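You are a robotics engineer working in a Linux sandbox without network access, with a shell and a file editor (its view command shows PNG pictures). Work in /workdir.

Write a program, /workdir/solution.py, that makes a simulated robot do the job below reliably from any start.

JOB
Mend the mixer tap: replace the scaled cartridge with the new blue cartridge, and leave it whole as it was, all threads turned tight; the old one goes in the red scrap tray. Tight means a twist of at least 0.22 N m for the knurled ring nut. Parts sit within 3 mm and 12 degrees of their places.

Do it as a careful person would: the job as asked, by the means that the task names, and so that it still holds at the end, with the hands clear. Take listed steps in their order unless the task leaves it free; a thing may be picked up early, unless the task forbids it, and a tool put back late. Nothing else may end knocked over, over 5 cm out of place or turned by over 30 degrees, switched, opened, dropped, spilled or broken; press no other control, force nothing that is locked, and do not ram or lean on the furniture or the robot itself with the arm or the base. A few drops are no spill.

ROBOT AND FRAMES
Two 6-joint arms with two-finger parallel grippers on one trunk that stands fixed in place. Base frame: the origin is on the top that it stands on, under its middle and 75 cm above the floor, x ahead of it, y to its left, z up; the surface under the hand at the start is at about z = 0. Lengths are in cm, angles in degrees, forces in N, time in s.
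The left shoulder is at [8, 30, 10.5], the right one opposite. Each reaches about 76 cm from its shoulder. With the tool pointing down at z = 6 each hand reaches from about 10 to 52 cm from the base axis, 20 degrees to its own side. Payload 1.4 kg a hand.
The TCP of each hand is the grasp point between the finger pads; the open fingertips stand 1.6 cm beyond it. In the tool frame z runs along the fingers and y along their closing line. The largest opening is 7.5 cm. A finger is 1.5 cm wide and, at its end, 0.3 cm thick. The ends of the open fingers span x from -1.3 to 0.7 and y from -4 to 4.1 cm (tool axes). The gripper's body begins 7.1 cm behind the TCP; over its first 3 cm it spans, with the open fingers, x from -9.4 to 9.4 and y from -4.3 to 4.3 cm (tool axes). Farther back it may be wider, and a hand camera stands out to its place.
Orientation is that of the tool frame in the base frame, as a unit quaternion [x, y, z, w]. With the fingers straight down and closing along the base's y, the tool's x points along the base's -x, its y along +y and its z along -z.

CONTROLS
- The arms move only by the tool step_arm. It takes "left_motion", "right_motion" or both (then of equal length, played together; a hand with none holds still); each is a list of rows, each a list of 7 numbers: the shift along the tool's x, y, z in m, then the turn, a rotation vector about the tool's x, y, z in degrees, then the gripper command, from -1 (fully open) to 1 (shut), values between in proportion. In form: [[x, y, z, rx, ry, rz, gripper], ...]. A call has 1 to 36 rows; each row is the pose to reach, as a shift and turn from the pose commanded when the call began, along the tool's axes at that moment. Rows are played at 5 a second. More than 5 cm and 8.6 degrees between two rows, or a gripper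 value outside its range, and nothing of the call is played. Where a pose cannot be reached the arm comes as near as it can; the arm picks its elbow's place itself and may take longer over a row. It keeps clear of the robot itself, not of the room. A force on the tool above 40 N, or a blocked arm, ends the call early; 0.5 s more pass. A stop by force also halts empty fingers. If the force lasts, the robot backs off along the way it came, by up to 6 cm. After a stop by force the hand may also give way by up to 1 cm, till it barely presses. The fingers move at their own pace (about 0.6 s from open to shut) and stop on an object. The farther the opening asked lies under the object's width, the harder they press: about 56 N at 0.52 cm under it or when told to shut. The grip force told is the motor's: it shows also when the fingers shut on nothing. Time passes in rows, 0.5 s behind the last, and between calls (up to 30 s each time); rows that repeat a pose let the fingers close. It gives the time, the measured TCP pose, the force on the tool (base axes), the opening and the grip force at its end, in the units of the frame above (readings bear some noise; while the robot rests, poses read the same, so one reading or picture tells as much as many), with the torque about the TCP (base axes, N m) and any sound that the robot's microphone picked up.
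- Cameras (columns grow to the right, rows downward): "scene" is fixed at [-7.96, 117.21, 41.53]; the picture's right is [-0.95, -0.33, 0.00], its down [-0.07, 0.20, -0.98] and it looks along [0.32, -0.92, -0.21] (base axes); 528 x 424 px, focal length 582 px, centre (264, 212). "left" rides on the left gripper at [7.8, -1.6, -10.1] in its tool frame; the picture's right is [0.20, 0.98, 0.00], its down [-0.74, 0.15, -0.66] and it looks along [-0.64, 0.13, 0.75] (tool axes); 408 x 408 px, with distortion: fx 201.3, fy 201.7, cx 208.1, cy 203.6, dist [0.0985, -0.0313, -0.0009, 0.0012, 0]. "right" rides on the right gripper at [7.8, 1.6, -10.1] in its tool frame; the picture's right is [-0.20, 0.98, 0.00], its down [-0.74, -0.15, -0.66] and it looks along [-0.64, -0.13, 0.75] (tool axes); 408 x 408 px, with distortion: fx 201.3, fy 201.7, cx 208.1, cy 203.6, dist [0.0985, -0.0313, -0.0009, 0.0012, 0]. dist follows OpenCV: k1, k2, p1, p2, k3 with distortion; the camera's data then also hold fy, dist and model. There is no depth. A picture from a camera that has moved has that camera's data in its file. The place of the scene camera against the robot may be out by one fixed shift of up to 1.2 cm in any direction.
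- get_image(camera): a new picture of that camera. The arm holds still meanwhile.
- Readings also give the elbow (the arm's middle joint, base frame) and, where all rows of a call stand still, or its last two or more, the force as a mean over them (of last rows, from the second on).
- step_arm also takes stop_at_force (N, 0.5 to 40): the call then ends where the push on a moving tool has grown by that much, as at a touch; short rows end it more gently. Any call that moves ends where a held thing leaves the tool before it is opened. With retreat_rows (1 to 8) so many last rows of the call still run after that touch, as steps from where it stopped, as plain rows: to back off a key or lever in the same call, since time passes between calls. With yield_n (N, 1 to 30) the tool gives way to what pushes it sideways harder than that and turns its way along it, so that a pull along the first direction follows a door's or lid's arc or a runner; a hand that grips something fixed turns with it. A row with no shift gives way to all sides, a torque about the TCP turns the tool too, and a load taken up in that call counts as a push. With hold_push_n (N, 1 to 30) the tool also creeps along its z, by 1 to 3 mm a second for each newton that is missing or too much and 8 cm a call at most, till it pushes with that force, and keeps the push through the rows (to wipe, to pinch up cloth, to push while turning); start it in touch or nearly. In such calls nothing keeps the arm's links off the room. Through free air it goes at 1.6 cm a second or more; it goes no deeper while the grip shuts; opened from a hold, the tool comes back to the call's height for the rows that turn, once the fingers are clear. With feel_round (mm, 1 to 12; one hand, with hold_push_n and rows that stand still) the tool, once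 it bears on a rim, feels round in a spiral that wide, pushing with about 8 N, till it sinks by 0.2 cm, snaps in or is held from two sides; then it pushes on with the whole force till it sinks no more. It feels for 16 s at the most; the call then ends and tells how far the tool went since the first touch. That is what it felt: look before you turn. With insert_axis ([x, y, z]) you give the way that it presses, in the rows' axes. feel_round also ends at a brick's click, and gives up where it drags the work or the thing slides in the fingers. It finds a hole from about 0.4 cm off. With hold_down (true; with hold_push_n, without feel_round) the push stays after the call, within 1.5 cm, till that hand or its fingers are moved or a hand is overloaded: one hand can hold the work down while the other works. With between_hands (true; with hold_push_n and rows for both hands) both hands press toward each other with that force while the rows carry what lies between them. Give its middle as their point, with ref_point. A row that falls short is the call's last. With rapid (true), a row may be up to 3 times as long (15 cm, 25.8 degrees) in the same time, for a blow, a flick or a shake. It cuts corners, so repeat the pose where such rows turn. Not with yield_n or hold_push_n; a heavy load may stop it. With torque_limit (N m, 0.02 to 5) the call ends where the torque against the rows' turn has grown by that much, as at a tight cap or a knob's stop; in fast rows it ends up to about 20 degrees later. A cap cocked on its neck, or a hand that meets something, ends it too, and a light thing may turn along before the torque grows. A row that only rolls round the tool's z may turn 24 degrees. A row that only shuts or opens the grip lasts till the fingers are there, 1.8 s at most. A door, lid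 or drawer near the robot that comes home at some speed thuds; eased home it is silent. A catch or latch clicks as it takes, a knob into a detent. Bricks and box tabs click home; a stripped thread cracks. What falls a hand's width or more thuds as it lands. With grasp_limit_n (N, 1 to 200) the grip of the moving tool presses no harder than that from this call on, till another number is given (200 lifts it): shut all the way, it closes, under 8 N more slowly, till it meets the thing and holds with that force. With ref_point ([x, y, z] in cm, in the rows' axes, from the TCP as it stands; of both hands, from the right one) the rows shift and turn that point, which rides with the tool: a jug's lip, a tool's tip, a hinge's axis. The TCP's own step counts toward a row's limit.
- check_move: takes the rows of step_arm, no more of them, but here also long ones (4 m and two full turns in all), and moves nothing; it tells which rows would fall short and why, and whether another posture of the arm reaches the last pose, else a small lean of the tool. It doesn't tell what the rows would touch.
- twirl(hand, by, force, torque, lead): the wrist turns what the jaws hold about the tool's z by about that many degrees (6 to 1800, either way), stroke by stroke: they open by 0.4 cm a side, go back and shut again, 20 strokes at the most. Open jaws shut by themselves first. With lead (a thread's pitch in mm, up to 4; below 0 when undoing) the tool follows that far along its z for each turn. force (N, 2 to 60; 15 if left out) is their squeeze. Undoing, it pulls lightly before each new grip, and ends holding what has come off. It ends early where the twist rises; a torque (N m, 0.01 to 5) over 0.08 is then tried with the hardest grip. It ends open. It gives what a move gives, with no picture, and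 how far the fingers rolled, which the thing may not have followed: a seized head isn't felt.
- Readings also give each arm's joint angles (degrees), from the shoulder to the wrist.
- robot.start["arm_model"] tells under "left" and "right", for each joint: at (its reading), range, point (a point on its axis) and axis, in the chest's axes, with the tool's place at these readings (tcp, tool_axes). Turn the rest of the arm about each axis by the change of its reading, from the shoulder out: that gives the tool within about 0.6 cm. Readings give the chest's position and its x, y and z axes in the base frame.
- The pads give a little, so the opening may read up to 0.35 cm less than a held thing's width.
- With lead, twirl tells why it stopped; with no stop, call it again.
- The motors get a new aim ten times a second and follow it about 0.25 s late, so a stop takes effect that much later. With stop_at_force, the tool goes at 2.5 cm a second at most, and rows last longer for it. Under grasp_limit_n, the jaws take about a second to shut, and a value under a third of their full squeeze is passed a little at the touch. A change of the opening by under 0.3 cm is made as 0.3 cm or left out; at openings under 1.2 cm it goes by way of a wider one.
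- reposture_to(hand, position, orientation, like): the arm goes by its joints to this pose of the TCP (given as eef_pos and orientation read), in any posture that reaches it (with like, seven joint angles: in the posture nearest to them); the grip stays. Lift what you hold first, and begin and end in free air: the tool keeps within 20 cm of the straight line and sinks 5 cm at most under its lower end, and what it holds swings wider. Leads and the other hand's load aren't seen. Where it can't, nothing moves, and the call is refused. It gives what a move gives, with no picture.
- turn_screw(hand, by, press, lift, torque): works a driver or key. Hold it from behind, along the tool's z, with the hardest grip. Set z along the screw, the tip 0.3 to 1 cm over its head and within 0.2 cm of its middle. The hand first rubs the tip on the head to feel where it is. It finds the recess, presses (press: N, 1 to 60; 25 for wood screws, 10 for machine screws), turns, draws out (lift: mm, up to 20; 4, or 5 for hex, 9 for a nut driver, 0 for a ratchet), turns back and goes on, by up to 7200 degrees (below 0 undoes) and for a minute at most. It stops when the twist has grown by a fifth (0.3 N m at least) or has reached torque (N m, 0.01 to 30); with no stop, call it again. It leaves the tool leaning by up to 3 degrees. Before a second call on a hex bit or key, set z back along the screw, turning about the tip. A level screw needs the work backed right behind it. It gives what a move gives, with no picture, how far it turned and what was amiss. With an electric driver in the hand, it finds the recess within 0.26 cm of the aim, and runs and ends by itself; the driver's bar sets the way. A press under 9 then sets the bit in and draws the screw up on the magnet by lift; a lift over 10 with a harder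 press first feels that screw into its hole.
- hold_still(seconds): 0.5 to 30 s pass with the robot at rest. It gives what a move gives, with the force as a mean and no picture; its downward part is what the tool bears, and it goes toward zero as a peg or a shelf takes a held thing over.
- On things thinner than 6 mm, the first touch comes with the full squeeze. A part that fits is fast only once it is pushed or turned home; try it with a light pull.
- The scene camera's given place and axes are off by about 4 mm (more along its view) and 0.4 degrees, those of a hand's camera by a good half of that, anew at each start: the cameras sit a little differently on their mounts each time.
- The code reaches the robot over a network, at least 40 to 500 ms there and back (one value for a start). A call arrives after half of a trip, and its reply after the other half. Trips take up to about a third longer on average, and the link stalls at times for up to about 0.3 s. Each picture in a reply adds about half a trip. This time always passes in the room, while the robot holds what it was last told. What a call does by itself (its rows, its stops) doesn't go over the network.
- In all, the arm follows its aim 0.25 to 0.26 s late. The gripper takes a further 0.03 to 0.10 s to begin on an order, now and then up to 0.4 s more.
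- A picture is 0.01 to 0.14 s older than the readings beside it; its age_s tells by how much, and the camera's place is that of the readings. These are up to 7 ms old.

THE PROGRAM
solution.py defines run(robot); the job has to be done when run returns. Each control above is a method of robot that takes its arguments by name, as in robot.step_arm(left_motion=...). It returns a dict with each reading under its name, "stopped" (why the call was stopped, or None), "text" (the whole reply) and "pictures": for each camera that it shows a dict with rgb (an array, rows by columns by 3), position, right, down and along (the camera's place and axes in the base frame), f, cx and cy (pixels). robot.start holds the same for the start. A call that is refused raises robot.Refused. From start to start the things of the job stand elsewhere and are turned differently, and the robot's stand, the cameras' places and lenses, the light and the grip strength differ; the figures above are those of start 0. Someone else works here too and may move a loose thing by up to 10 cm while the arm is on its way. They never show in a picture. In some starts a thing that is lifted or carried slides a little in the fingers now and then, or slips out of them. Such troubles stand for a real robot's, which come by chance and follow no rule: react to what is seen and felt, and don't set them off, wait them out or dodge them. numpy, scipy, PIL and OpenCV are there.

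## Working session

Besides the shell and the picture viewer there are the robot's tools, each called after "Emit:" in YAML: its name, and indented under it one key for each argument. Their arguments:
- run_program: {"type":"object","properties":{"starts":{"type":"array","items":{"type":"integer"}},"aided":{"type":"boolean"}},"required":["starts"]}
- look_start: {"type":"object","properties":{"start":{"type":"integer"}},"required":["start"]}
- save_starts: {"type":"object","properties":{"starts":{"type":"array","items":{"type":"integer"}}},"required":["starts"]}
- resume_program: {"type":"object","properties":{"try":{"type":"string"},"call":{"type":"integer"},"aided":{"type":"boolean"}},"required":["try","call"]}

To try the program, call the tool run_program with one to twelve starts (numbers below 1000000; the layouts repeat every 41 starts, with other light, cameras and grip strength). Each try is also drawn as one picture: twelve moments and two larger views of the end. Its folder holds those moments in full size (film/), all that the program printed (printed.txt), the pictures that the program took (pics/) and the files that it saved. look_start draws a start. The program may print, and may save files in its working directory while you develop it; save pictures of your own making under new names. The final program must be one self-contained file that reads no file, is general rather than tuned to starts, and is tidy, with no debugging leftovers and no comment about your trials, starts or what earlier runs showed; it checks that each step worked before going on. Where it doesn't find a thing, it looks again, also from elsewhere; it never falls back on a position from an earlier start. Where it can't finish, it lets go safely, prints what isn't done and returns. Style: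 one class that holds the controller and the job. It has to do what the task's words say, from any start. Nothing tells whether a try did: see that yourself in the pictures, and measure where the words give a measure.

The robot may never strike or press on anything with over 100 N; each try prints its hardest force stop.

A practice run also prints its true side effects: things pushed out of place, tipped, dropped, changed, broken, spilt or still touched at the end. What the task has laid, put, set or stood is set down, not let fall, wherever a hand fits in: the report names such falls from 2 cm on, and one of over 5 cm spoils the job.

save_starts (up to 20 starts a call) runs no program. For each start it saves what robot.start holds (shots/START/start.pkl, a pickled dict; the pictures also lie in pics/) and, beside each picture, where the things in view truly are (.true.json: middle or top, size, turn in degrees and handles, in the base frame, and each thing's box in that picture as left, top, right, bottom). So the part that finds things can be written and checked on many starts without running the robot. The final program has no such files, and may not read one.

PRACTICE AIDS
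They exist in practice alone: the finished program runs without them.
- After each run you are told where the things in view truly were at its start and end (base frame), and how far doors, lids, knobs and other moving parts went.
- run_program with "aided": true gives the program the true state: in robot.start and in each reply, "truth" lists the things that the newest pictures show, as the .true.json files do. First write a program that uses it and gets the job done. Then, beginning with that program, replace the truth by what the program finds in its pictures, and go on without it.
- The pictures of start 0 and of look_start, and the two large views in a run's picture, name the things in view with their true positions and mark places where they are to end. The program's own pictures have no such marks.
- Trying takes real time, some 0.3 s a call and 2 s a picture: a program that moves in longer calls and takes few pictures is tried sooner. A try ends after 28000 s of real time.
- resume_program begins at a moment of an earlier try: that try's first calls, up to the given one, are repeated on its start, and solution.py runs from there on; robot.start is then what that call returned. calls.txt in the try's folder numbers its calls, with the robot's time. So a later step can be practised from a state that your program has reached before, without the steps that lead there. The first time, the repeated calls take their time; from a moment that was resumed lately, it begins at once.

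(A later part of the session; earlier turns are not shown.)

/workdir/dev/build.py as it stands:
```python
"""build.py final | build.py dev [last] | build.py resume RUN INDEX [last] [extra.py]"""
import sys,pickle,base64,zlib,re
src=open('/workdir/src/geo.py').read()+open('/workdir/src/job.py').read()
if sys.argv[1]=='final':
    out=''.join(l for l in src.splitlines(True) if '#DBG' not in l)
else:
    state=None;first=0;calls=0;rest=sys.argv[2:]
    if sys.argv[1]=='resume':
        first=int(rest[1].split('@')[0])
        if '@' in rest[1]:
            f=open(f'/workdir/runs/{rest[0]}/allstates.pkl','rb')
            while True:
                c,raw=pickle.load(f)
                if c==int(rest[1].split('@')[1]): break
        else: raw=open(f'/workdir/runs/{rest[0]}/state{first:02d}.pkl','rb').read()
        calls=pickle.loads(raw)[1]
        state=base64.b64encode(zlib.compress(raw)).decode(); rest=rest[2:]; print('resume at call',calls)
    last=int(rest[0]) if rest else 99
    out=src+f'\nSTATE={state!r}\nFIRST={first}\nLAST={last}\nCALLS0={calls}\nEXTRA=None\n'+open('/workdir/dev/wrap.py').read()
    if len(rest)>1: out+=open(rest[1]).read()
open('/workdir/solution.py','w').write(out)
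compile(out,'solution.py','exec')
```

```bash
cd /workdir && for r in 180 181; do echo "=========== $r"; awk '/===== 9/{p=1} /===== 10/{p=0} p' runs/032_start$r/log.txt | grep -v -E "^\s+#|sink|seen|tint|hypothesis|track" | grep -v "^\s*\[fit" | cut -c1-170 | head -60; done; echo ======= 182; awk '/===== 11/{p=1} p' runs/032_start182/log.txt | grep -E "held|TROUBLE|truth|spot" | cut -c1-170 | head -20
```

```text
=========== 180
===== 9 refit ['dome'] call 618 cpu 54.45
GRASP dome [-0.1   0.    1.85  0.    0.    0.  ]
spot dome [27.13 21.25  0.73] -20.24 tilt 0.19 moved [ 0.09 -0.03 -0.17] support 0.68
spot dome [27.15 21.19  0.81] -20.24 tilt 0.16 moved [ 0.02 -0.06  0.08] support 0.74
      truth dome.cove [27.6, 20.9, 3.8] y-23 t0
held dome [-0.1  -0.    0.05 -0.16  0.81 -0.01] support 0.82
      truth dome.cove [21.9, -3.4, 15.1] y-72 t8
held dome [-0.04  0.02 -1.68  0.47 -2.29  1.58] support 0.88
      truth dome.cove [22.1, -3.4, 12.6] y-73 t4
held dome [ 0.05  0.01 -0.1   0.09  0.4   0.  ] support 0.75
TROUBLE the dome does not sit right in the fingers ['refit', 'put_on', 'aim']
      truth dome.cove [27.7, 23.6, 17.6] y-17 t8
clearest -6.70 [29.12 15.73  1.18] -30.11 [ 0.26  0.01  3.58 -0.32  1.04 -1.57]
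      truth dome.cove [29.7, 15.4, 5.1] y-32 t0
held dome [ 0.04 -0.   -0.05 -0.04  0.32  0.01] support 0.90
      truth dome.cove [29.5, 15.3, 2.2] y-32 t0
spot dome [29.01 15.64  0.91] -29.82 tilt 0.10 moved [-0.07 -0.01 -0.04] support 0.78
GRASP dome [-0.1   0.    1.85  0.    0.    0.  ]
spot dome [29.1  15.64  0.88] -29.82 tilt 0.04 moved [ 0.09 -0.   -0.02] support 0.75
spot dome [29.11 15.61  0.95] -29.82 tilt 0.02 moved [ 0.   -0.03  0.07] support 0.76
      truth dome.cove [29.6, 15.3, 3.9] y-32 t0
held dome [ 0.02 -0.01 -0.03 -0.04  0.68 -0.02] support 0.82
      truth dome.cove [22.1, -3.6, 15.9] y-72 t11
held dome [ 0.04 -0.01 -0.71  0.4  -5.56  0.57] support 0.86
      truth dome.cove [22.2, -3.3, 12.8] y-72 t6
held dome [-0.    0.01 -0.03 -0.12  0.38 -0.15] support 0.83
TROUBLE the dome does not sit right in the fingers ['refit', 'put_on', 'aim']
      truth dome.cove [27.9, 23.7, 18.5] y-17 t12
clearest -6.70 [29.09 15.71  1.18] -31.28 [ 0.04  0.02  2.49 -0.04  4.56 -0.48]
      truth dome.cove [29.8, 15.4, 4.9] y-32 t1
held dome [ 0.04  0.   -0.07 -0.22  0.09 -0.  ] support 0.88
      truth dome.cove [29.5, 15.5, 2.2] y-32 t0
spot dome [29.07 15.79  0.92] -31.34 tilt 0.12 moved [-0.01  0.04 -0.07] support 0.76
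GRASP dome [-0.1   0.    1.85  0.    0.    0.  ]
spot dome [29.21 15.81  0.89] -31.32 tilt 0.00 moved [ 0.13  0.01 -0.03] support 0.71
spot dome [29.17 15.67  0.92] -31.30 tilt 0.00 moved [-0.04 -0.14  0.03] support 0.74
      truth dome.cove [29.7, 15.4, 3.9] y-32 t0
held dome [-0.01 -0.    0.    0.03  0.49 -0.02] support 0.86
      truth dome.cove [22.2, -3.4, 16.7] y-72 t7
held dome [-0.05 -0.01  0.06 -0.11 -0.56 -0.35] support 0.84
      truth dome.cove [22.2, -3.1, 12.7] y-72 t1
held dome [-0.01  0.02 -0.02  0.22  1.32 -0.03] support 0.93
aim [-0.06  0.23 -0.2   0.4   1.34  0.07]
      truth dome.cove [21.9, -3.0, 12.5] y-72 t1
      truth dome.cove [21.9, -3.2, 12.4] y-72 t1
      truth dome.cove [22.0, -3.2, 12.0] y-72 t1
landed dome -0.13 [0. 0.]
      truth dome.cove [21.9, -3.2, 9.6] y-72 t0
seat gap dome [-0.02 -0.    0.11  0.03  0.44  0.  ] 0.76
=========== 181
===== 9 refit ['dome'] call 575 cpu 35.35
GRASP dome [-0.1  -0.03  1.85  0.    0.   15.  ]
      truth dome.cove [32.7, 32.8, 2.2] y-36 t0
spot dome [26.04 26.6   1.3 ] -21.51 tilt 0.01 moved [ 0.2  -1.12  0.04] support 0.10
search dome [25.84 27.73  1.25] [(array([33.53, 33.23,  2.36]), 44), (array([26.3 ,  6.87,  0.5 ]), 20), (array([26.11, 39.01,  3.98]), 16), (array([26.02, 39.46,  3.78])
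examined dome [33.58 33.25  2.08] tilt 2.20 yaw -0.01 score 157.32
TROUBLE the dome has moved ['refit', 'pick_up', 'grasp', 'come_to', 'sight']
GRASP dome [-0.1   0.    1.85  0.    0.    0.  ]
spot dome [33.91 33.09  0.77] -0.00 tilt 0.12 moved [ 0.34 -0.16 -0.18] support 0.76
spot dome [34.08 33.22  0.9 ] -0.00 tilt 0.27 moved [0.17 0.13 0.13] support 0.66
      truth dome.cove [32.9, 32.9, 3.5] y-37 t0
held dome [ 0.11  0.09 -0.71 -1.14 10.66  4.78] support 0.75
      truth dome.cove [24.6, 7.5, 17.6] y-110 t9
held dome [-0.02  0.01  0.06 -0.01  0.25  0.08] support 0.65
      truth dome.cove [24.9, 7.3, 14.0] y-111 t10
held dome [ 0.    0.01 -0.    0.11  0.59  0.12] support 0.66
TROUBLE the dome does not sit right in the fingers ['refit', 'put_on', 'aim']
      truth dome.cove [25.7, 34.8, 19.1] y-33 t9
clearest -6.95 [32.85 27.79  1.53] 0.24 [ -0.51  -0.12   2.68   1.36 -11.55  -4.94]
      truth dome.cove [30.9, 27.4, 6.1] y-50 t10
held dome [ 0.02 -0.01 -0.02 -0.15 -0.08 -0.11] support 0.75
      truth dome.cove [31.1, 27.4, 2.2] y-49 t0
spot dome [33.04 27.75  0.6 ] 0.66 tilt 0.09 moved [-0.   -0.06  0.12] support 0.58
GRASP dome [-0.1   0.    1.85  0.    0.    0.  ]
spot dome [32.26 27.71  0.57] 0.66 tilt 0.02 moved [-0.77 -0.04 -0.03] support 0.47
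search dome [33.04 27.75  0.6 ] [(array([31.86, 27.77,  2.32]), 60), (array([31.57, 27.59,  2.59]), 31), (array([26.3 ,  6.83,  0.51]), 20), (array([28.64, 41.64,  3.76])
examined dome [32.06 27.72  2.28] tilt 0.74 yaw 0.07 score 153.28
TROUBLE the dome has moved ['refit', 'pick_up', 'grasp', 'come_to', 'sight']
GRASP dome [  0.     0.1    1.85  -0.    -0.   -90.  ]
spot dome [32.16 27.47  1.29] 0.07 tilt 0.06 moved [ 0.1  -0.26  0.14] support 0.75
spot dome [32.19 27.37  1.34] 0.07 tilt 0.07 moved [ 0.03 -0.1   0.05] support 0.73
      truth dome.cove [31.3, 27.3, 4.0] y-49 t0
held dome [-0.16  0.01 -0.02 -0.12  1.4   0.04] support 0.80
      truth dome.cove [25.1, 6.8, 16.8] y-5 t4
held dome [-0.05 -0.    0.07  0.04 -0.37  0.05] support 0.84
      truth dome.cove [25.2, 6.8, 12.9] y-5 t0
held dome [-0.    0.   -0.01  0.14  0.53 -0.01] support 0.83
aim [ 0.04  0.13 -0.06  0.51 -0.2  -0.2 ]
      truth dome.cove [25.3, 6.7, 12.6] y-5 t1
      truth dome.cove [25.3, 6.8, 12.2] y-5 t1
      truth dome.cove [25.4, 6.7, 12.1] y-5 t1
      truth dome.cove [25.4, 6.7, 11.7] y-5 t1
      truth dome.cove [25.4, 6.7, 11.6] y-5 t1
landed dome -0.07 [0. 0.]
      truth dome.cove [25.3, 6.7, 9.6] y-4 t0
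seat gap dome [ 0.01 -0.01  0.06  0.55 -1.89 -0.  ] 0.82
======= 182
spot lever [32.46 37.49  1.09] -44.32 tilt 0.01 moved [ 0.03 -0.13 -0.06] support 0.87
spot lever [32.5  37.49  1.11] -44.11 tilt 0.10 moved [0.03 0.   0.02] support 0.79
      truth mixer.leve [29.1, 35.8, 2.7] y-44 t1
held lever [ 0.15 -0.02 -1.23  0.11  1.76  0.4 ] support 0.79
      truth mixer.leve [27.3, 5.1, 16.5] y-65 t5
held lever [ 0.13  0.02 -0.15  0.05 -2.23  0.67] support 0.85
      truth mixer.leve [27.4, 5.1, 16.3] y-65 t4
held lever [ 0.1   0.03 -0.1  -0.18 -0.72  0.27] support 0.89
TROUBLE the lever does not sit right in the fingers ['refit', 'put_on', 'aim']
      truth mixer.leve [24.8, 29.0, 17.7] y-59 t5
      truth mixer.leve [28.0, 22.5, 5.1] y-75 t1
held lever [ 0.01  0.   -0.02 -0.04 -0.58  0.04] support 0.76
      truth mixer.leve [27.9, 22.2, 2.3] y-75 t0
spot lever [32.4  22.37  1.14] -74.60 tilt 0.08 moved [-0.01  0.03  0.03] support 0.92
spot lever [32.41 22.44  1.1 ] -74.48 tilt 0.10 moved [ 0.01  0.07 -0.05] support 0.88
spot lever [32.46 22.46  1.12] -74.29 tilt 0.16 moved [0.05 0.02 0.02] support 0.82
      truth mixer.leve [27.9, 22.2, 4.1] y-74 t0
held lever [-0.01  0.01  0.01 -0.24  0.46  0.42] support 0.82
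      truth mixer.leve [27.1, 5.1, 16.5] y-66 t1
held lever [ 0.04 -0.   -0.05 -0.02  0.16 -0.15] support 0.85
```

```bash
cd /workdir && python3 dev/build.py final && cp solution.py dev/final_a.py && wc -l solution.py && grep -n -E "DBG|note\(|show\(|trace|truth|pickle|open\('" solution.py; tail -22 solution.py; grep -n "#" solution.py
```

```text
1703 solution.py
        """The job as a list of (words, method, arguments)."""
        covers = ('lever', 'collar', 'dome', 'nut')
        return ([('find the tap, the tray and the new cartridge', self.look_round)]
                + [(f'take the {name} off', self.remove, name) for name in covers]
                + [('get a hand to the old cartridge', self.choose_scrap_hand),
                   ('put the old cartridge in the tray', self.scrap)]
                + [(f'fit the {name}', self.refit, name) for name in ('new cartridge', *covers[::-1])]
                + [('take the hand away', self.rest)])

    def work(self):
        steps = self.steps()
        for index, (_, step, *names) in enumerate(steps):
            trouble = self.attempt(step, *names)
            if trouble:
                self.give_up()
                print(f'Stopped: {trouble}. Not done: ' + '; '.join(words for words, *_ in steps[index:]) + '.')
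                return
        print('The tap is mended, and the old cartridge is in the tray.')


def run(robot):
    TapRepair(robot).work()
22:# Edges that show in a picture: rings (radius, height, rounding), walls (radius, low, high), lines and slabs.
23:# Solids that hide what lies behind them: tubes (inner, outer, low, high) and boxes (x, y and z ranges).
63:# The dome's wall mirrors what it stands on: its lower edge fades, and the rim of its shoulder shows instead.
71:# Flat things by their size and by their tint: ranges of log(red / blue) and log(red / green).
440:# Parts that show few clear edges when they rest this way, and the allowance on their score.
579:    # Readings and pictures
643:    # Motion
783:    # Finding things
1078:    # Gripping and setting down
1259:    # Fallen parts
1388:    # Work on the tap
1557:            # The fit starts a little nearer to the camera, so that it takes the bevel's outer edge.
```

Emit:
run_program:
  starts: [20,21,22,23,24,25,26,27,28,29]

```text
start 20: the program ran to its end; ended at 1137 s after 740 calls; force stops 0; side effects: none; picture: runs/033_start20/film.png
truly, at the start (base frame, cm): mixer tap middle [32.1, 18.5, 4.9], turned -70.0 degrees; blue cartridge middle [40.5, 36.6, 4.5], turned -89.0 degrees; red collar ring middle [33.7, 19.1, 11.2], turned -70.0 degrees; dome cover middle [33.7, 19.1, 9.6], turned -70.0 degrees; mixer lever middle [31.0, 18.1, 13.2], turned -70.0 degrees; spare parts board middle [33.6, 42.5, 0.6], turned -89.0 degrees; mixer tap leaflet middle [58.2, 19.5, 13.3], turned -94.0 degrees; red scrap tray middle [35.2, -7.4, 1.1], turned -111.0 degrees
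truly, at the end (base frame, cm): mixer tap middle [32.1, 18.5, 4.9], turned -70.0 degrees; red collar ring middle [33.7, 19.0, 11.2], turned -71.0 degrees; dome cover middle [33.7, 19.1, 9.6], turned -71.0 degrees; mixer lever middle [31.0, 18.1, 13.2], turned -69.0 degrees; scaled cartridge middle [34.3, -6.2, 3.8], turned -22.0 degrees; red scrap tray top [35.2, -7.4, 0.4], turned -111.0 degrees; spare parts board middle [33.6, 42.5, 0.6], turned -89.0 degrees; red scrap tray middle [35.2, -7.4, 1.1], turned -111.0 degrees; mixer tap leaflet middle [58.2, 19.5, 13.3], turned -94.0 degrees
The tap is mended, and the old cartridge is in the tray.

start 21: the program ran to its end; ended at 972 s after 735 calls; force stops 0; side effects: none; picture: runs/033_start21/film.png
truly, at the start (base frame, cm): mixer tap middle [30.0, 12.5, 4.9], turned -88.0 degrees; blue cartridge middle [36.9, 28.3, 4.5], turned -94.0 degrees; red collar ring middle [31.7, 12.6, 11.2], turned -88.0 degrees; dome cover middle [31.7, 12.6, 9.6], turned -88.0 degrees; mixer lever middle [28.9, 12.5, 13.2], turned -88.0 degrees; red scrap tray top [32.7, -17.8, 0.4], turned -100.0 degrees; spare parts board middle [30.5, 34.8, 0.6], turned -94.0 degrees; red scrap tray middle [32.7, -17.8, 1.1], turned -100.0 degrees; mixer tap leaflet middle [56.5, 17.2, 13.3], turned -88.0 degrees
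truly, at the end (base frame, cm): mixer tap middle [30.1, 12.6, 4.9], turned -88.0 degrees; red collar ring middle [31.8, 12.7, 11.2], turned -83.0 degrees; dome cover middle [31.8, 12.6, 9.6], turned -88.0 degrees; mixer lever middle [29.0, 12.5, 13.2], turned -87.0 degrees; scaled cartridge middle [31.6, -16.1, 3.8], turned -127.0 degrees; red scrap tray top [32.7, -17.8, 0.4], turned -100.0 degrees; spare parts board middle [30.5, 34.7, 0.6], turned -94.0 degrees; red scrap tray middle [32.7, -17.8, 1.1], turned -100.0 degrees; mixer tap leaflet middle [56.5, 17.2, 13.3], turned -88.0 degrees
The tap is mended, and the old cartridge is in the tray.

start 22: the program ran to its end; ended at 311 s after 121 calls; force stops 0; side effects: none; picture: runs/033_start22/film.png
truly, at the start (base frame, cm): mixer tap middle [19.9, 13.8, 4.9], turned -69.0 degrees; blue cartridge middle [35.7, 35.3, 4.5], turned -93.0 degrees; dome cover middle [21.5, 14.4, 9.6], turned -69.0 degrees; mixer lever middle [18.9, 13.4, 13.2], turned -69.0 degrees; red scrap tray top [32.4, -13.2, 0.4], turned -104.0 degrees; spare parts board middle [29.2, 41.6, 0.6], turned -93.0 degrees; red scrap tray middle [32.4, -13.2, 1.1], turned -104.0 degrees; mixer tap leaflet middle [57.5, 11.6, 13.3], turned -85.0 degrees
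truly, at the end (base frame, cm): mixer tap middle [19.9, 13.8, 4.9], turned -69.0 degrees; blue cartridge middle [35.7, 35.3, 4.5], turned -93.0 degrees; dome cover middle [21.5, 14.4, 9.6], turned -69.0 degrees; mixer lever middle [18.9, 13.4, 13.2], turned -69.0 degrees; red scrap tray top [32.4, -13.2, 0.4], turned -104.0 degrees; spare parts board middle [29.2, 41.6, 0.6], turned -93.0 degrees; red scrap tray middle [32.4, -13.2, 1.1], turned -104.0 degrees
Stopped: the plate was not found. Not done: find the tap, the tray and the new cartridge; take the lever off; take the collar off; take the dome off; take the nut off; get a hand to the old cartridge; put the old cartridge in the tray; fit the new cartridge; fit the nut; fit the dome; fit the collar; fit the lever; take the hand away.

start 23: the program ran to its end; ended at 970 s after 839 calls; force stops 0; side effects: none; picture: runs/033_start23/film.png
truly, at the start (base frame, cm): mixer tap middle [25.3, 5.5, 4.9], turned -97.0 degrees; blue cartridge middle [38.6, 27.3, 4.5], turned -78.0 degrees; dome cover middle [27.0, 5.3, 9.6], turned -97.0 degrees; mixer lever middle [24.2, 5.6, 13.2], turned -97.0 degrees; red scrap tray top [26.7, -16.3, 0.4], turned -56.0 degrees; spare parts board middle [30.6, 31.7, 0.6], turned -78.0 degrees; red scrap tray middle [26.7, -16.3, 1.1], turned -56.0 degrees; mixer tap leaflet middle [58.1, 0.6, 13.3], turned -94.0 degrees
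truly, at the end (base frame, cm): mixer tap middle [25.3, 5.5, 4.9], turned -97.0 degrees; blue cartridge middle [38.6, 27.3, 4.5], turned -78.0 degrees; red collar ring middle [24.3, 23.2, 1.6], turned -66.0 degrees; scaled cartridge middle [25.3, -13.3, 3.8], turned -148.0 degrees; red scrap tray top [26.7, -16.3, 0.4], turned -56.0 degrees; red scrap tray middle [26.7, -16.3, 1.1], turned -56.0 degrees; mixer tap leaflet middle [58.1, 0.6, 13.3], turned -94.0 degrees
Stopped: the new cartridge was not found. Not done: fit the new cartridge; fit the nut; fit the dome; fit the collar; fit the lever; take the hand away.

start 24: the program ran to its end; ended at 923 s after 689 calls; force stops 0; side effects: none; picture: runs/033_start24/film.png
truly, at the start (base frame, cm): mixer tap middle [31.0, 15.4, 4.9], turned -92.0 degrees; blue cartridge middle [36.5, 34.9, 4.5], turned -93.0 degrees; dome cover middle [32.7, 15.4, 9.6], turned -92.0 degrees; mixer lever middle [29.9, 15.5, 13.2], turned -92.0 degrees; spare parts board middle [30.0, 41.1, 0.6], turned -93.0 degrees; mixer tap leaflet middle [58.2, 20.5, 13.3], turned -92.0 degrees; red scrap tray middle [36.2, -7.1, 1.1], turned -87.0 degrees
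truly, at the end (base frame, cm): mixer tap middle [31.0, 15.4, 4.9], turned -92.0 degrees; dome cover middle [32.7, 15.4, 9.6], turned -92.0 degrees; mixer lever middle [29.9, 15.5, 13.2], turned -93.0 degrees; scaled cartridge middle [34.2, -5.4, 3.8], turned -86.0 degrees; red scrap tray top [36.2, -7.1, 0.4], turned -87.0 degrees; spare parts board middle [30.0, 41.1, 0.6], turned -93.0 degrees; red scrap tray middle [36.2, -7.1, 1.1], turned -87.0 degrees; mixer tap leaflet middle [58.2, 20.5, 13.3], turned -92.0 degrees
The tap is mended, and the old cartridge is in the tray.

start 25: the program ran to its end; ended at 2027 s after 497 calls; force stops 0; side effects: none; picture: runs/033_start25/film.png
truly, at the start (base frame, cm): mixer tap middle [25.8, 6.4, 4.9], turned -64.0 degrees; blue cartridge middle [39.7, 29.1, 4.5], turned -77.0 degrees; dome cover middle [27.3, 7.1, 9.6], turned -64.0 degrees; mixer lever middle [24.8, 5.9, 13.2], turned -64.0 degrees; spare parts board middle [31.7, 33.3, 0.6], turned -77.0 degrees; red scrap tray middle [30.0, -20.2, 1.1], turned -124.0 degrees; mixer tap leaflet middle [57.5, 7.5, 13.3], turned -90.0 degrees
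truly, at the end (base frame, cm): mixer tap middle [25.8, 6.4, 4.9], turned -64.0 degrees; blue cartridge middle [39.7, 29.1, 4.5], turned -77.0 degrees; red collar ring middle [27.4, 7.1, 11.2], turned -64.0 degrees; dome cover middle [27.3, 7.1, 9.6], turned -64.0 degrees; mixer lever middle [50.0, 34.9, 1.2], turned -101.0 degrees; scaled cartridge middle [27.2, 7.0, 10.1], turned -64.0 degrees; red scrap tray top [30.0, -20.2, 0.4], turned -124.0 degrees; spare parts board middle [31.7, 33.3, 0.6], turned -77.0 degrees; red scrap tray middle [30.0, -20.2, 1.1], turned -124.0 degrees
Stopped: the fingers missed the lever. Not done: take the lever off; take the collar off; take the dome off; take the nut off; get a hand to the old cartridge; put the old cartridge in the tray; fit the new cartridge; fit the nut; fit the dome; fit the collar; fit the lever; take the hand away.

start 26: the program ran to its end; ended at 1273 s after 728 calls; force stops 0; side effects: none; picture: runs/033_start26/film.png
truly, at the start (base frame, cm): mixer tap middle [24.6, 17.8, 4.9], turned -70.0 degrees; blue cartridge middle [38.0, 36.5, 4.5], turned -100.0 degrees; dome cover middle [26.2, 18.4, 9.6], turned -70.0 degrees; mixer lever middle [23.6, 17.4, 13.2], turned -70.0 degrees; red scrap tray top [36.8, -9.5, 0.4], turned -97.0 degrees; spare parts board middle [32.2, 43.6, 0.6], turned -100.0 degrees; mixer tap leaflet middle [58.2, 18.2, 13.3], turned -91.0 degrees; red scrap tray middle [36.8, -9.5, 1.1], turned -97.0 degrees
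truly, at the end (base frame, cm): mixer tap middle [24.6, 17.8, 4.9], turned -70.0 degrees; dome cover middle [26.2, 18.4, 9.6], turned -70.0 degrees; mixer lever middle [23.6, 17.4, 13.2], turned -70.0 degrees; scaled cartridge middle [35.9, -8.3, 3.8], turned -98.0 degrees; red scrap tray top [36.8, -9.5, 0.4], turned -97.0 degrees; spare parts board middle [32.2, 43.6, 0.6], turned -100.0 degrees; red scrap tray middle [36.8, -9.5, 1.1], turned -97.0 degrees; mixer tap leaflet middle [58.2, 18.2, 13.3], turned -91.0 degrees
The tap is mended, and the old cartridge is in the tray.

start 27: the program ran to its end; ended at 1084 s after 702 calls; force stops 0; side effects: none; picture: runs/033_start27/film.png
truly, at the start (base frame, cm): mixer tap middle [31.0, 14.8, 4.9], turned -121.0 degrees; blue cartridge middle [36.9, 39.4, 4.5], turned -70.0 degrees; dome cover middle [32.5, 13.9, 9.6], turned -121.0 degrees; mixer lever middle [30.1, 15.3, 13.2], turned -121.0 degrees; red scrap tray top [25.9, -10.8, 0.4], turned -72.0 degrees; spare parts board middle [28.4, 42.6, 0.6], turned -70.0 degrees; mixer tap leaflet middle [55.8, 8.3, 13.3], turned -93.0 degrees; red scrap tray middle [25.9, -10.8, 1.1], turned -72.0 degrees
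truly, at the end (base frame, cm): mixer tap middle [31.0, 14.8, 4.9], turned -121.0 degrees; dome cover middle [32.5, 13.9, 9.6], turned -121.0 degrees; mixer lever middle [30.1, 15.3, 13.2], turned -121.0 degrees; scaled cartridge middle [24.8, -8.9, 3.8], turned -72.0 degrees; red scrap tray top [25.9, -10.8, 0.4], turned -72.0 degrees; spare parts board middle [28.4, 42.6, 0.6], turned -70.0 degrees; red scrap tray middle [25.9, -10.8, 1.1], turned -72.0 degrees
The tap is mended, and the old cartridge is in the tray.

start 28: the program ran to its end; ended at 943 s after 697 calls; force stops 0; side effects: none; picture: runs/033_start28/film.png
truly, at the start (base frame, cm): mixer tap middle [33.8, 15.3, 4.9], turned -109.0 degrees; blue cartridge middle [35.6, 37.3, 4.5], turned -89.0 degrees; red collar ring middle [35.4, 14.7, 11.2], turned -109.0 degrees; dome cover middle [35.4, 14.7, 9.6], turned -109.0 degrees; mixer lever middle [32.8, 15.6, 13.2], turned -109.0 degrees; red scrap tray top [37.4, -9.3, 0.4], turned -118.0 degrees; mixer tap leaflet middle [57.4, 25.6, 13.3], turned -92.0 degrees; spare parts board middle [28.7, 43.1, 0.6], turned -89.0 degrees; red scrap tray middle [37.4, -9.3, 1.1], turned -118.0 degrees
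truly, at the end (base frame, cm): mixer tap middle [33.8, 15.3, 4.9], turned -109.0 degrees; red collar ring middle [35.4, 14.8, 11.2], turned 13.0 degrees; dome cover middle [35.5, 14.7, 9.6], turned -108.0 degrees; mixer lever middle [32.8, 15.6, 13.2], turned -108.0 degrees; scaled cartridge middle [36.2, -7.9, 3.8], turned -118.0 degrees; red scrap tray top [37.4, -9.3, 0.4], turned -118.0 degrees; spare parts board middle [28.7, 43.1, 0.6], turned -89.0 degrees; red scrap tray middle [37.4, -9.3, 1.1], turned -118.0 degrees; mixer tap leaflet middle [57.4, 25.6, 13.3], turned -92.0 degrees
The tap is mended, and the old cartridge is in the tray.

start 29: the program ran to its end; ended at 1040 s after 733 calls; force stops 0; side effects: none; picture: runs/033_start29/film.png
truly, at the start (base frame, cm): mixer tap middle [28.2, 12.6, 4.9], turned -42.0 degrees; blue cartridge middle [36.9, 34.7, 4.5], turned -79.0 degrees; dome cover middle [29.3, 13.8, 9.6], turned -42.0 degrees; mixer lever middle [27.4, 11.7, 13.2], turned -42.0 degrees; red scrap tray top [26.8, -11.9, 0.4], turned -82.0 degrees; spare parts board middle [29.1, 39.4, 0.6], turned -79.0 degrees; red scrap tray middle [26.8, -11.9, 1.1], turned -82.0 degrees; mixer tap leaflet middle [56.8, 7.6, 13.3], turned -90.0 degrees
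truly, at the end (base frame, cm): mixer tap middle [28.2, 12.6, 4.9], turned -41.0 degrees; dome cover middle [29.3, 13.9, 9.6], turned -42.0 degrees; mixer lever middle [27.5, 11.7, 13.2], turned -41.0 degrees; scaled cartridge middle [26.1, -10.1, 3.8], turned -143.0 degrees; red scrap tray top [26.8, -11.9, 0.4], turned -82.0 degrees; spare parts board middle [29.1, 39.4, 0.6], turned -79.0 degrees; red scrap tray middle [26.8, -11.9, 1.1], turned -82.0 degrees
The tap is mended, and the old cartridge is in the tray.
```

```bash
cd /workdir && python3 dev/build.py dev && ls runs/033_start22 runs/033_start22/pics | head -20; ls runs/033_start23/pics | wc -l; ls runs/033_start25/pics | wc -l
```

```text
runs/033_start22:
calls.txt
film
film.png
pics
printed.txt
solution.py

runs/033_start22/pics:
000_left.json
000_left.png
000_right.json
000_right.png
000_scene.json
000_scene.png
002_right.json
002_right.png
006_left.json
006_left.png
009_left.json
342
412
```

Emit:
run_program:
  starts: [22,23,25]
  aided: true

```text
start 22: the program ran to its end; ended at 312 s after 121 calls; force stops 0; side effects: none; picture: runs/034_start22/film.png
truly, at the start (base frame, cm): mixer tap middle [19.9, 13.8, 4.9], turned -69.0 degrees; blue cartridge middle [35.7, 35.3, 4.5], turned -93.0 degrees; dome cover middle [21.5, 14.4, 9.6], turned -69.0 degrees; mixer lever middle [18.9, 13.4, 13.2], turned -69.0 degrees; red scrap tray top [32.4, -13.2, 0.4], turned -104.0 degrees; spare parts board middle [29.2, 41.6, 0.6], turned -93.0 degrees; red scrap tray middle [32.4, -13.2, 1.1], turned -104.0 degrees; mixer tap leaflet middle [57.5, 11.6, 13.3], turned -85.0 degrees
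truly, at the end (base frame, cm): mixer tap middle [19.9, 13.8, 4.9], turned -69.0 degrees; blue cartridge middle [35.7, 35.3, 4.5], turned -93.0 degrees; dome cover middle [21.5, 14.4, 9.6], turned -69.0 degrees; mixer lever middle [18.9, 13.4, 13.2], turned -69.0 degrees; red scrap tray top [32.4, -13.2, 0.4], turned -104.0 degrees; spare parts board middle [29.2, 41.6, 0.6], turned -93.0 degrees; red scrap tray middle [32.4, -13.2, 1.1], turned -104.0 degrees
Stopped: the plate was not found. Not done: find the tap, the tray and the new cartridge; take the lever off; take the collar off; take the dome off; take the nut off; get a hand to the old cartridge; put the old cartridge in the tray; fit the new cartridge; fit the nut; fit the dome; fit the collar; fit the lever; take the hand away.

start 23: the program ran to its end; ended at 1126 s after 777 calls; force stops 0; side effects: none; picture: runs/034_start23/film.png
truly, at the start (base frame, cm): mixer tap middle [25.3, 5.5, 4.9], turned -97.0 degrees; blue cartridge middle [38.6, 27.3, 4.5], turned -78.0 degrees; dome cover middle [27.0, 5.3, 9.6], turned -97.0 degrees; mixer lever middle [24.2, 5.6, 13.2], turned -97.0 degrees; red scrap tray top [26.7, -16.3, 0.4], turned -56.0 degrees; spare parts board middle [30.6, 31.7, 0.6], turned -78.0 degrees; red scrap tray middle [26.7, -16.3, 1.1], turned -56.0 degrees; mixer tap leaflet middle [58.1, 0.6, 13.3], turned -94.0 degrees
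truly, at the end (base frame, cm): mixer tap middle [25.3, 5.5, 4.9], turned -97.0 degrees; dome cover middle [27.0, 5.3, 9.6], turned -98.0 degrees; mixer lever middle [24.2, 5.6, 13.2], turned -97.0 degrees; scaled cartridge middle [25.2, -13.3, 3.8], turned -118.0 degrees; red scrap tray top [26.7, -16.3, 0.4], turned -56.0 degrees; spare parts board middle [30.6, 31.7, 0.6], turned -78.0 degrees; red scrap tray middle [26.7, -16.3, 1.1], turned -56.0 degrees
The tap is mended, and the old cartridge is in the tray.

start 25: the program ran to its end; ended at 1112 s after 743 calls; force stops 0; side effects: none; picture: runs/034_start25/film.png
truly, at the start (base frame, cm): mixer tap middle [25.8, 6.4, 4.9], turned -64.0 degrees; blue cartridge middle [39.7, 29.1, 4.5], turned -77.0 degrees; dome cover middle [27.3, 7.1, 9.6], turned -64.0 degrees; mixer lever middle [24.8, 5.9, 13.2], turned -64.0 degrees; spare parts board middle [31.7, 33.3, 0.6], turned -77.0 degrees; red scrap tray middle [30.0, -20.2, 1.1], turned -124.0 degrees; mixer tap leaflet middle [57.5, 7.5, 13.3], turned -90.0 degrees
truly, at the end (base frame, cm): mixer tap middle [25.8, 6.4, 4.9], turned -64.0 degrees; dome cover middle [27.4, 7.1, 9.6], turned -69.0 degrees; mixer lever middle [24.8, 5.9, 13.2], turned -64.0 degrees; scaled cartridge middle [30.2, -20.7, 3.8], turned -93.0 degrees; red scrap tray top [30.0, -20.2, 0.4], turned -124.0 degrees; spare parts board middle [31.7, 33.3, 0.6], turned -77.0 degrees; red scrap tray middle [30.0, -20.2, 1.1], turned -124.0 degrees
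The tap is mended, and the old cartridge is in the tray.
```

View /workdir/runs/033_start25/film.png

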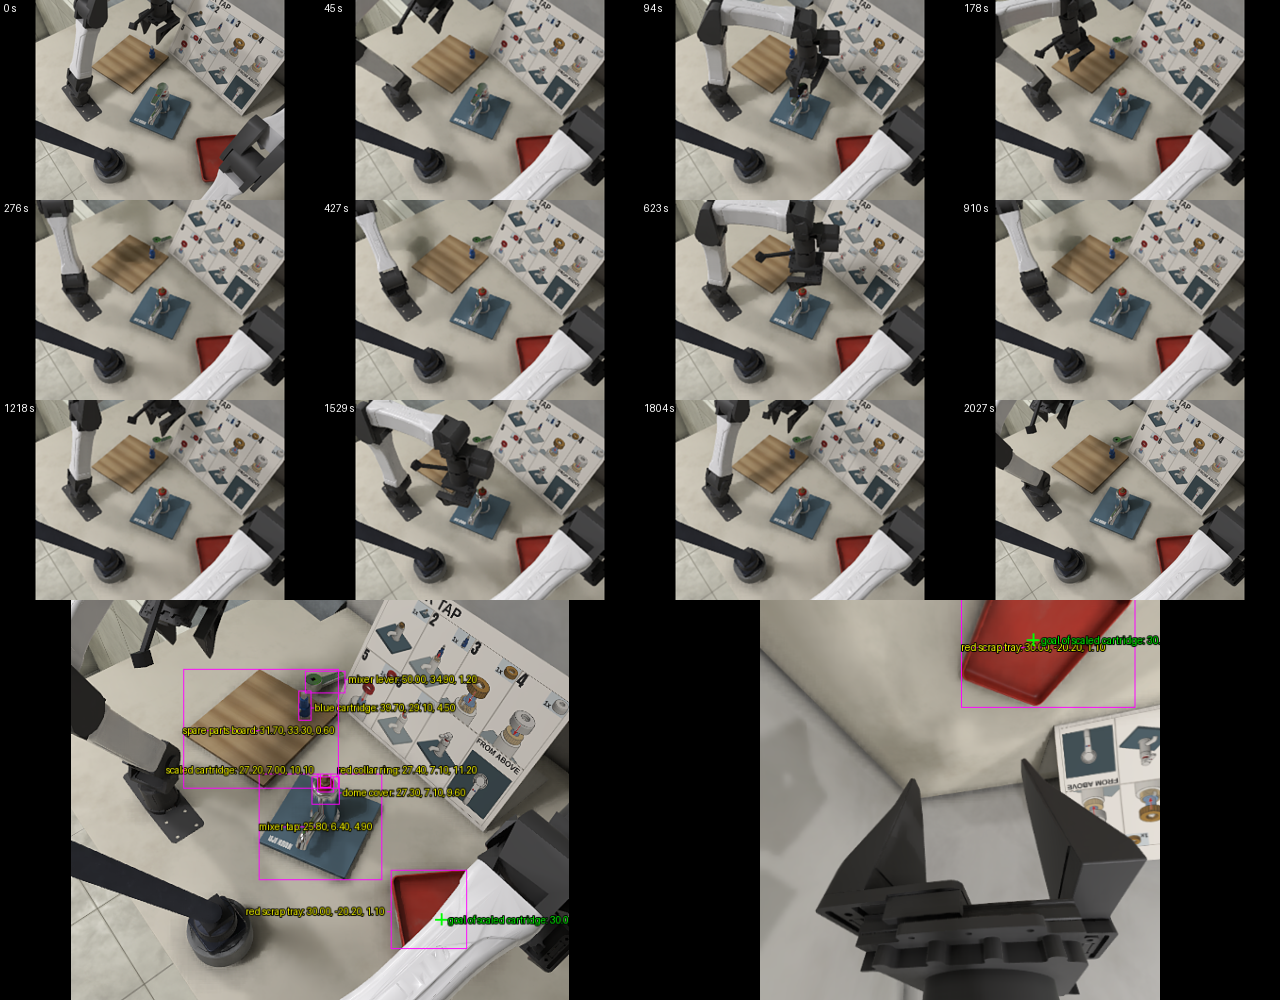

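```bash
cd /workdir && grep -v "^    #" runs/034_start22/log.txt | cut -c1-200 | head -60; ls runs/034_start22/pics | head -30; cat dev/mont.py
```

```text
mount right [  8.02   1.32 -10.32] 1.00
mount left [  8.03  -1.48 -10.05] 0.99
===== 0 look_round [] call 0 cpu 0.54
      truth mixer.tap [19.9, 13.8, 4.9] y-69 t0; blue.cart [35.7, 35.3, 4.5] y-93 t0; colla.ring [21.5, 14.4, 11.2] y-69 t0; dome.cove [21.5, 14.4, 9.6] y-69 t0; mixer.leve [18.9, 13.4, 13.2] y-69 t0;
slab tray [ 32.25 -11.5 ] -111.00 0.80
fits 0.97 76.49 [ 32.24 -11.58  -0.35] -17.41 2.63
      [fit001]
slab plate [59.25 -1.  ] -114.00 0.17
slab plate [57.75 -1.75] -123.00 0.16
slab plate [59.25 -1.  ] -120.00 0.21
slab plate [28.5 24.5] -141.00 0.14
slab plate [58.5 -1. ] -114.00 0.17
slab plate [30.  12.5] -174.00 0.14
slab plate [59.25 -0.25] -156.00 0.17
slab plate [35.25 28.25] -141.00 0.14
TROUBLE the plate was not found ['look_round', 'use_hand', 'calibrate', 'find_flat']
slab tray [ 33.  -11.5] -111.00 0.78
fits 0.94 72.57 [ 32.2  -11.78   0.14] -106.79 4.35
      [fit002]
slab plate [59.25 -1.  ] -114.00 0.18
slab plate [20.25 32.75] -174.00 0.14
slab plate [59.25 -1.  ] -123.00 0.21
slab plate [29.25 24.5 ] -141.00 0.14
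slab plate [58.5 -1. ] -114.00 0.17
slab plate [36.   59.75] -135.00 0.14
slab plate [59.25 -0.25] -156.00 0.17
slab plate [34.5  28.25] -141.00 0.14
TROUBLE the plate was not found ['look_round', 'use_hand', 'calibrate', 'find_flat']
slab tray [ 33.  -11.5] -111.00 0.78
fits 0.94 72.75 [ 32.18 -11.85   0.15] -16.93 4.38
      [fit003]
slab plate [59.25 -1.  ] -114.00 0.17
slab plate [57. -1.] -129.00 0.15
slab plate [59.25 -1.  ] -120.00 0.21
slab plate [29.25 23.75] -141.00 0.14
slab plate [58.5 -1. ] -114.00 0.18
slab plate [27.  33.5] -174.00 0.14
slab plate [59.25  0.5 ] -159.00 0.18
slab plate [30.75 32.75] -141.00 0.14
TROUBLE the plate was not found ['look_round', 'use_hand', 'calibrate', 'find_flat']
slab tray [ 33.  -11.5] -111.00 0.78
fits 0.95 72.18 [ 32.17 -11.81   0.18] -16.83 4.37
      [fit004]
slab plate [59.25 -1.  ] -114.00 0.17
slab plate [57. -1.] -129.00 0.14
slab plate [59.25 -1.  ] -120.00 0.21
slab plate [27.   26.75] -141.00 0.14
slab plate [58.5 -1. ] -114.00 0.18
slab plate [30.75 11.75] -174.00 0.14
slab plate [59.25 -0.25] -156.00 0.17
slab plate [30.75 33.5 ] -141.00 0.14
TROUBLE the plate was not found ['look_round', 'use_hand', 'calibrate', 'find_flat']
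slab tray [ 33.  -11.5] -111.00 0.78
fits 0.96 73.50 [ 32.21 -11.8    0.14] -16.90 4.40
      [fit005]
slab plate [59.25 -1.  ] -114.00 0.18
slab plate [57. -1.] -129.00 0.14
slab plate [59.25 -1.  ] -120.00 0.22
slab plate [29.25 24.5 ] -141.00 0.14
slab plate [58.5 -1. ] -114.00 0.17
000_left.json
000_left.png
000_right.json
000_right.png
000_scene.json
000_scene.png
002_right.json
002_right.png
006_left.json
006_left.png
009_left.json
009_left.png
011_left.json
011_left.png
014_left.json
014_left.png
017_left.json
017_left.png
019_left.json
019_left.png
022_left.json
022_left.png
025_left.json
025_left.png
029_right.json
029_right.png
033_left.json
033_left.png
035_left.json
035_left.png
import sys,pickle,numpy as np,cv2
from PIL import Image
# usage: mont.py out cols scale rot180 files...
out,cols,sc,rot=sys.argv[1],int(sys.argv[2]),float(sys.argv[3]),int(sys.argv[4])
ims=[]
for f in sys.argv[5:]:
    crop=None
    if ':' in f:
        f,c=f.split(':'); crop=[int(x) for x in c.split(',')]
    if f.endswith('.pkl'):
        d=pickle.load(open(f,'rb')); im=list(d['pictures'].values())[0]['rgb'] if 'pictures' in d else d['rgb']
    else: im=np.array(Image.open(f).convert('RGB'))
    if crop: im=im[crop[1]:crop[3],crop[0]:crop[2]]
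    if rot: im=im[::-1,::-1]
    im=cv2.resize(np.ascontiguousarray(im),None,fx=sc,fy=sc,interpolation=cv2.INTER_CUBIC if sc>1 else cv2.INTER_AREA)
    im=np.ascontiguousarray(im)
    cv2.putText(im,f.split('/')[-1][:-4],(3,12),0,0.45,(255,255,0),1)
    ims.append(im)
h=max(i.shape[0] for i in ims); w=max(i.shape[1] for i in ims)
M=np.zeros((h*((len(ims)+cols-1)//cols),w*cols,3),np.uint8)
for i,im in enumerate(ims): M[(i//cols)*h:(i//cols)*h+im.shape[0],(i%cols)*w:(i%cols)*w+im.shape[1]]=im
Image.fromarray(M).save(out)
```

```bash
cd /workdir && P=runs/034_start22/pics; python3 dev/mont.py /tmp/a.png 4 0.8 1 $P/000_left.png $P/006_left.png $P/009_left.png $P/011_left.png $P/014_left.png $P/017_left.png $P/022_left.png $P/002_right.png; cat $P/006_left.json; head -c 1500 runs/033_start23/calls.txt; cat dev/tints.py
```

```text
{"position": [15.98, 19.42, 31.55], "right": [0.4925, 0.8672, -0.0733], "down": [0.4558, -0.1852, 0.8706], "along": [0.7414, -0.4622, -0.4866], "f": 201.3, "cx": 208.1, "cy": 203.6, "fy": 201.7, "dist": [0.0985, -0.0313, -0.0009, 0.0012, 0], "model": "radial", "age_s": 0.031}1 4.2 s step_arm
2 4.4 s get_image
3 7.9 s step_arm
4 12.3 s step_arm
5 12.5 s get_image
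6 14.8 s step_arm
7 15.0 s get_image
8 20.9 s step_arm
9 21.1 s get_image
10 24.8 s step_arm
11 25.0 s get_image
12 29.9 s step_arm
13 30.1 s get_image
14 35.1 s step_arm
15 35.3 s get_image
16 39.0 s step_arm
17 39.3 s get_image
18 43.0 s step_arm
19 43.2 s get_image
20 48.6 s step_arm
21 48.8 s get_image
22 51.7 s step_arm
23 51.9 s get_image
24 57.1 s step_arm
25 57.3 s get_image
26 62.7 s step_arm
27 62.9 s get_image
28 70.1 s step_arm
29 70.2 s get_image
30 85.9 s step_arm
31 86.1 s get_image
32 87.4 s step_arm
33 88.4 s step_arm
34 89.5 s step_arm
35 90.7 s step_arm
36 91.7 s step_arm
37 92.8 s step_arm
38 94.0 s step_arm
39 95.1 s step_arm
40 95.3 s get_image
41 96.6 s step_arm
42 97.7 s step_arm
43 100.0 s step_arm
44 102.8 s step_arm
45 104.1 s step_arm
46 104.3 s get_image
47 108.6 s step_arm
48 108.8 s get_image
49 113.2 s step_arm
50 113.4 s get_image
51 114.9 s step_arm
52 116.0 s step_arm
53 117.1 s step_arm
54 118.2 s step_arm
55 119.3 s step_arm
56 120.3 s step_arm
57 121.4 s step_arm
58 122.5 s step_arm
59 123.6 s step_arm
60 124.7 s step_arm
61 126.4 s step_arm
62 128.5 s step_arm
63 128.7 s get_image
64 135.2 s step_arm
65 135.4 s get_image
66 136.9 s step_arm
67 138.0 s step_arm
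68 139.0 s step_arm
69 140.1 s step_arm
70 141.2 s step_arm
71 142.3 s step_arm
72 143.3 s step_arm
73 144.4 s step_arm
74 144.6 s get_image
75 145.9 s step_arm
76 147.0 s step_arm
77 148.0 s simport sys,json; sys.path[:0]=['dev','src']
from ba3 import *
for n in range(20):
  d=pickle.load(open(f'shots/{n}/start.pkl','rb'))
  for h in('left','right'):
    pickle.dump(dict(pictures=d['pictures'],reading=d),open('/tmp/t.pkl','wb')); p=mkpic('/tmp/t.pkl',h)
    T={t['name']:t for t in (lambda x:x['things'] if isinstance(x,dict) else x)(json.load(open(f'shots/{n}/pics/000_{h}.true.json'))) if 'centre' in t}
    im=cv2.GaussianBlur(p.rgb.astype(np.float32),(0,0),1.0)
    g=np.log(im[345:400,130:290].mean((0,1))+2); L=np.log(im+2)-g
    out=f'{n}{h[0]} grey {np.exp(g).round()} '
    f=lambda c:np.median(np.c_[c[:,0]-c[:,2],c[:,0]-c[:,1],c.mean(1)],0)
    for k,(hx,z) in {'mixer tap':(6,1.1),'spare parts board':(8,1.1),'red scrap tray':(5,.4),'blue cartridge':(.3,4)}.items():
        if k in T:
            G=np.array([[a,b,z] for a in np.linspace(-hx,hx,12) for b in np.linspace(-hx,hx,12)])
            px=project(p,carry(upright([*T[k]['centre'][:2],0],T[k]['yaw']),G)); ok=(px>3).all(1)&(px<[404,160]).all(1)
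            if ok.sum()>12: out+=f' {k[-5:]} {f(sample(L,px[ok]))}'
    c=L[:160].reshape(-1,3); c=c[np.abs(c[:,0]-c[:,2])<.28]
    print(out,'table',f(c))
```

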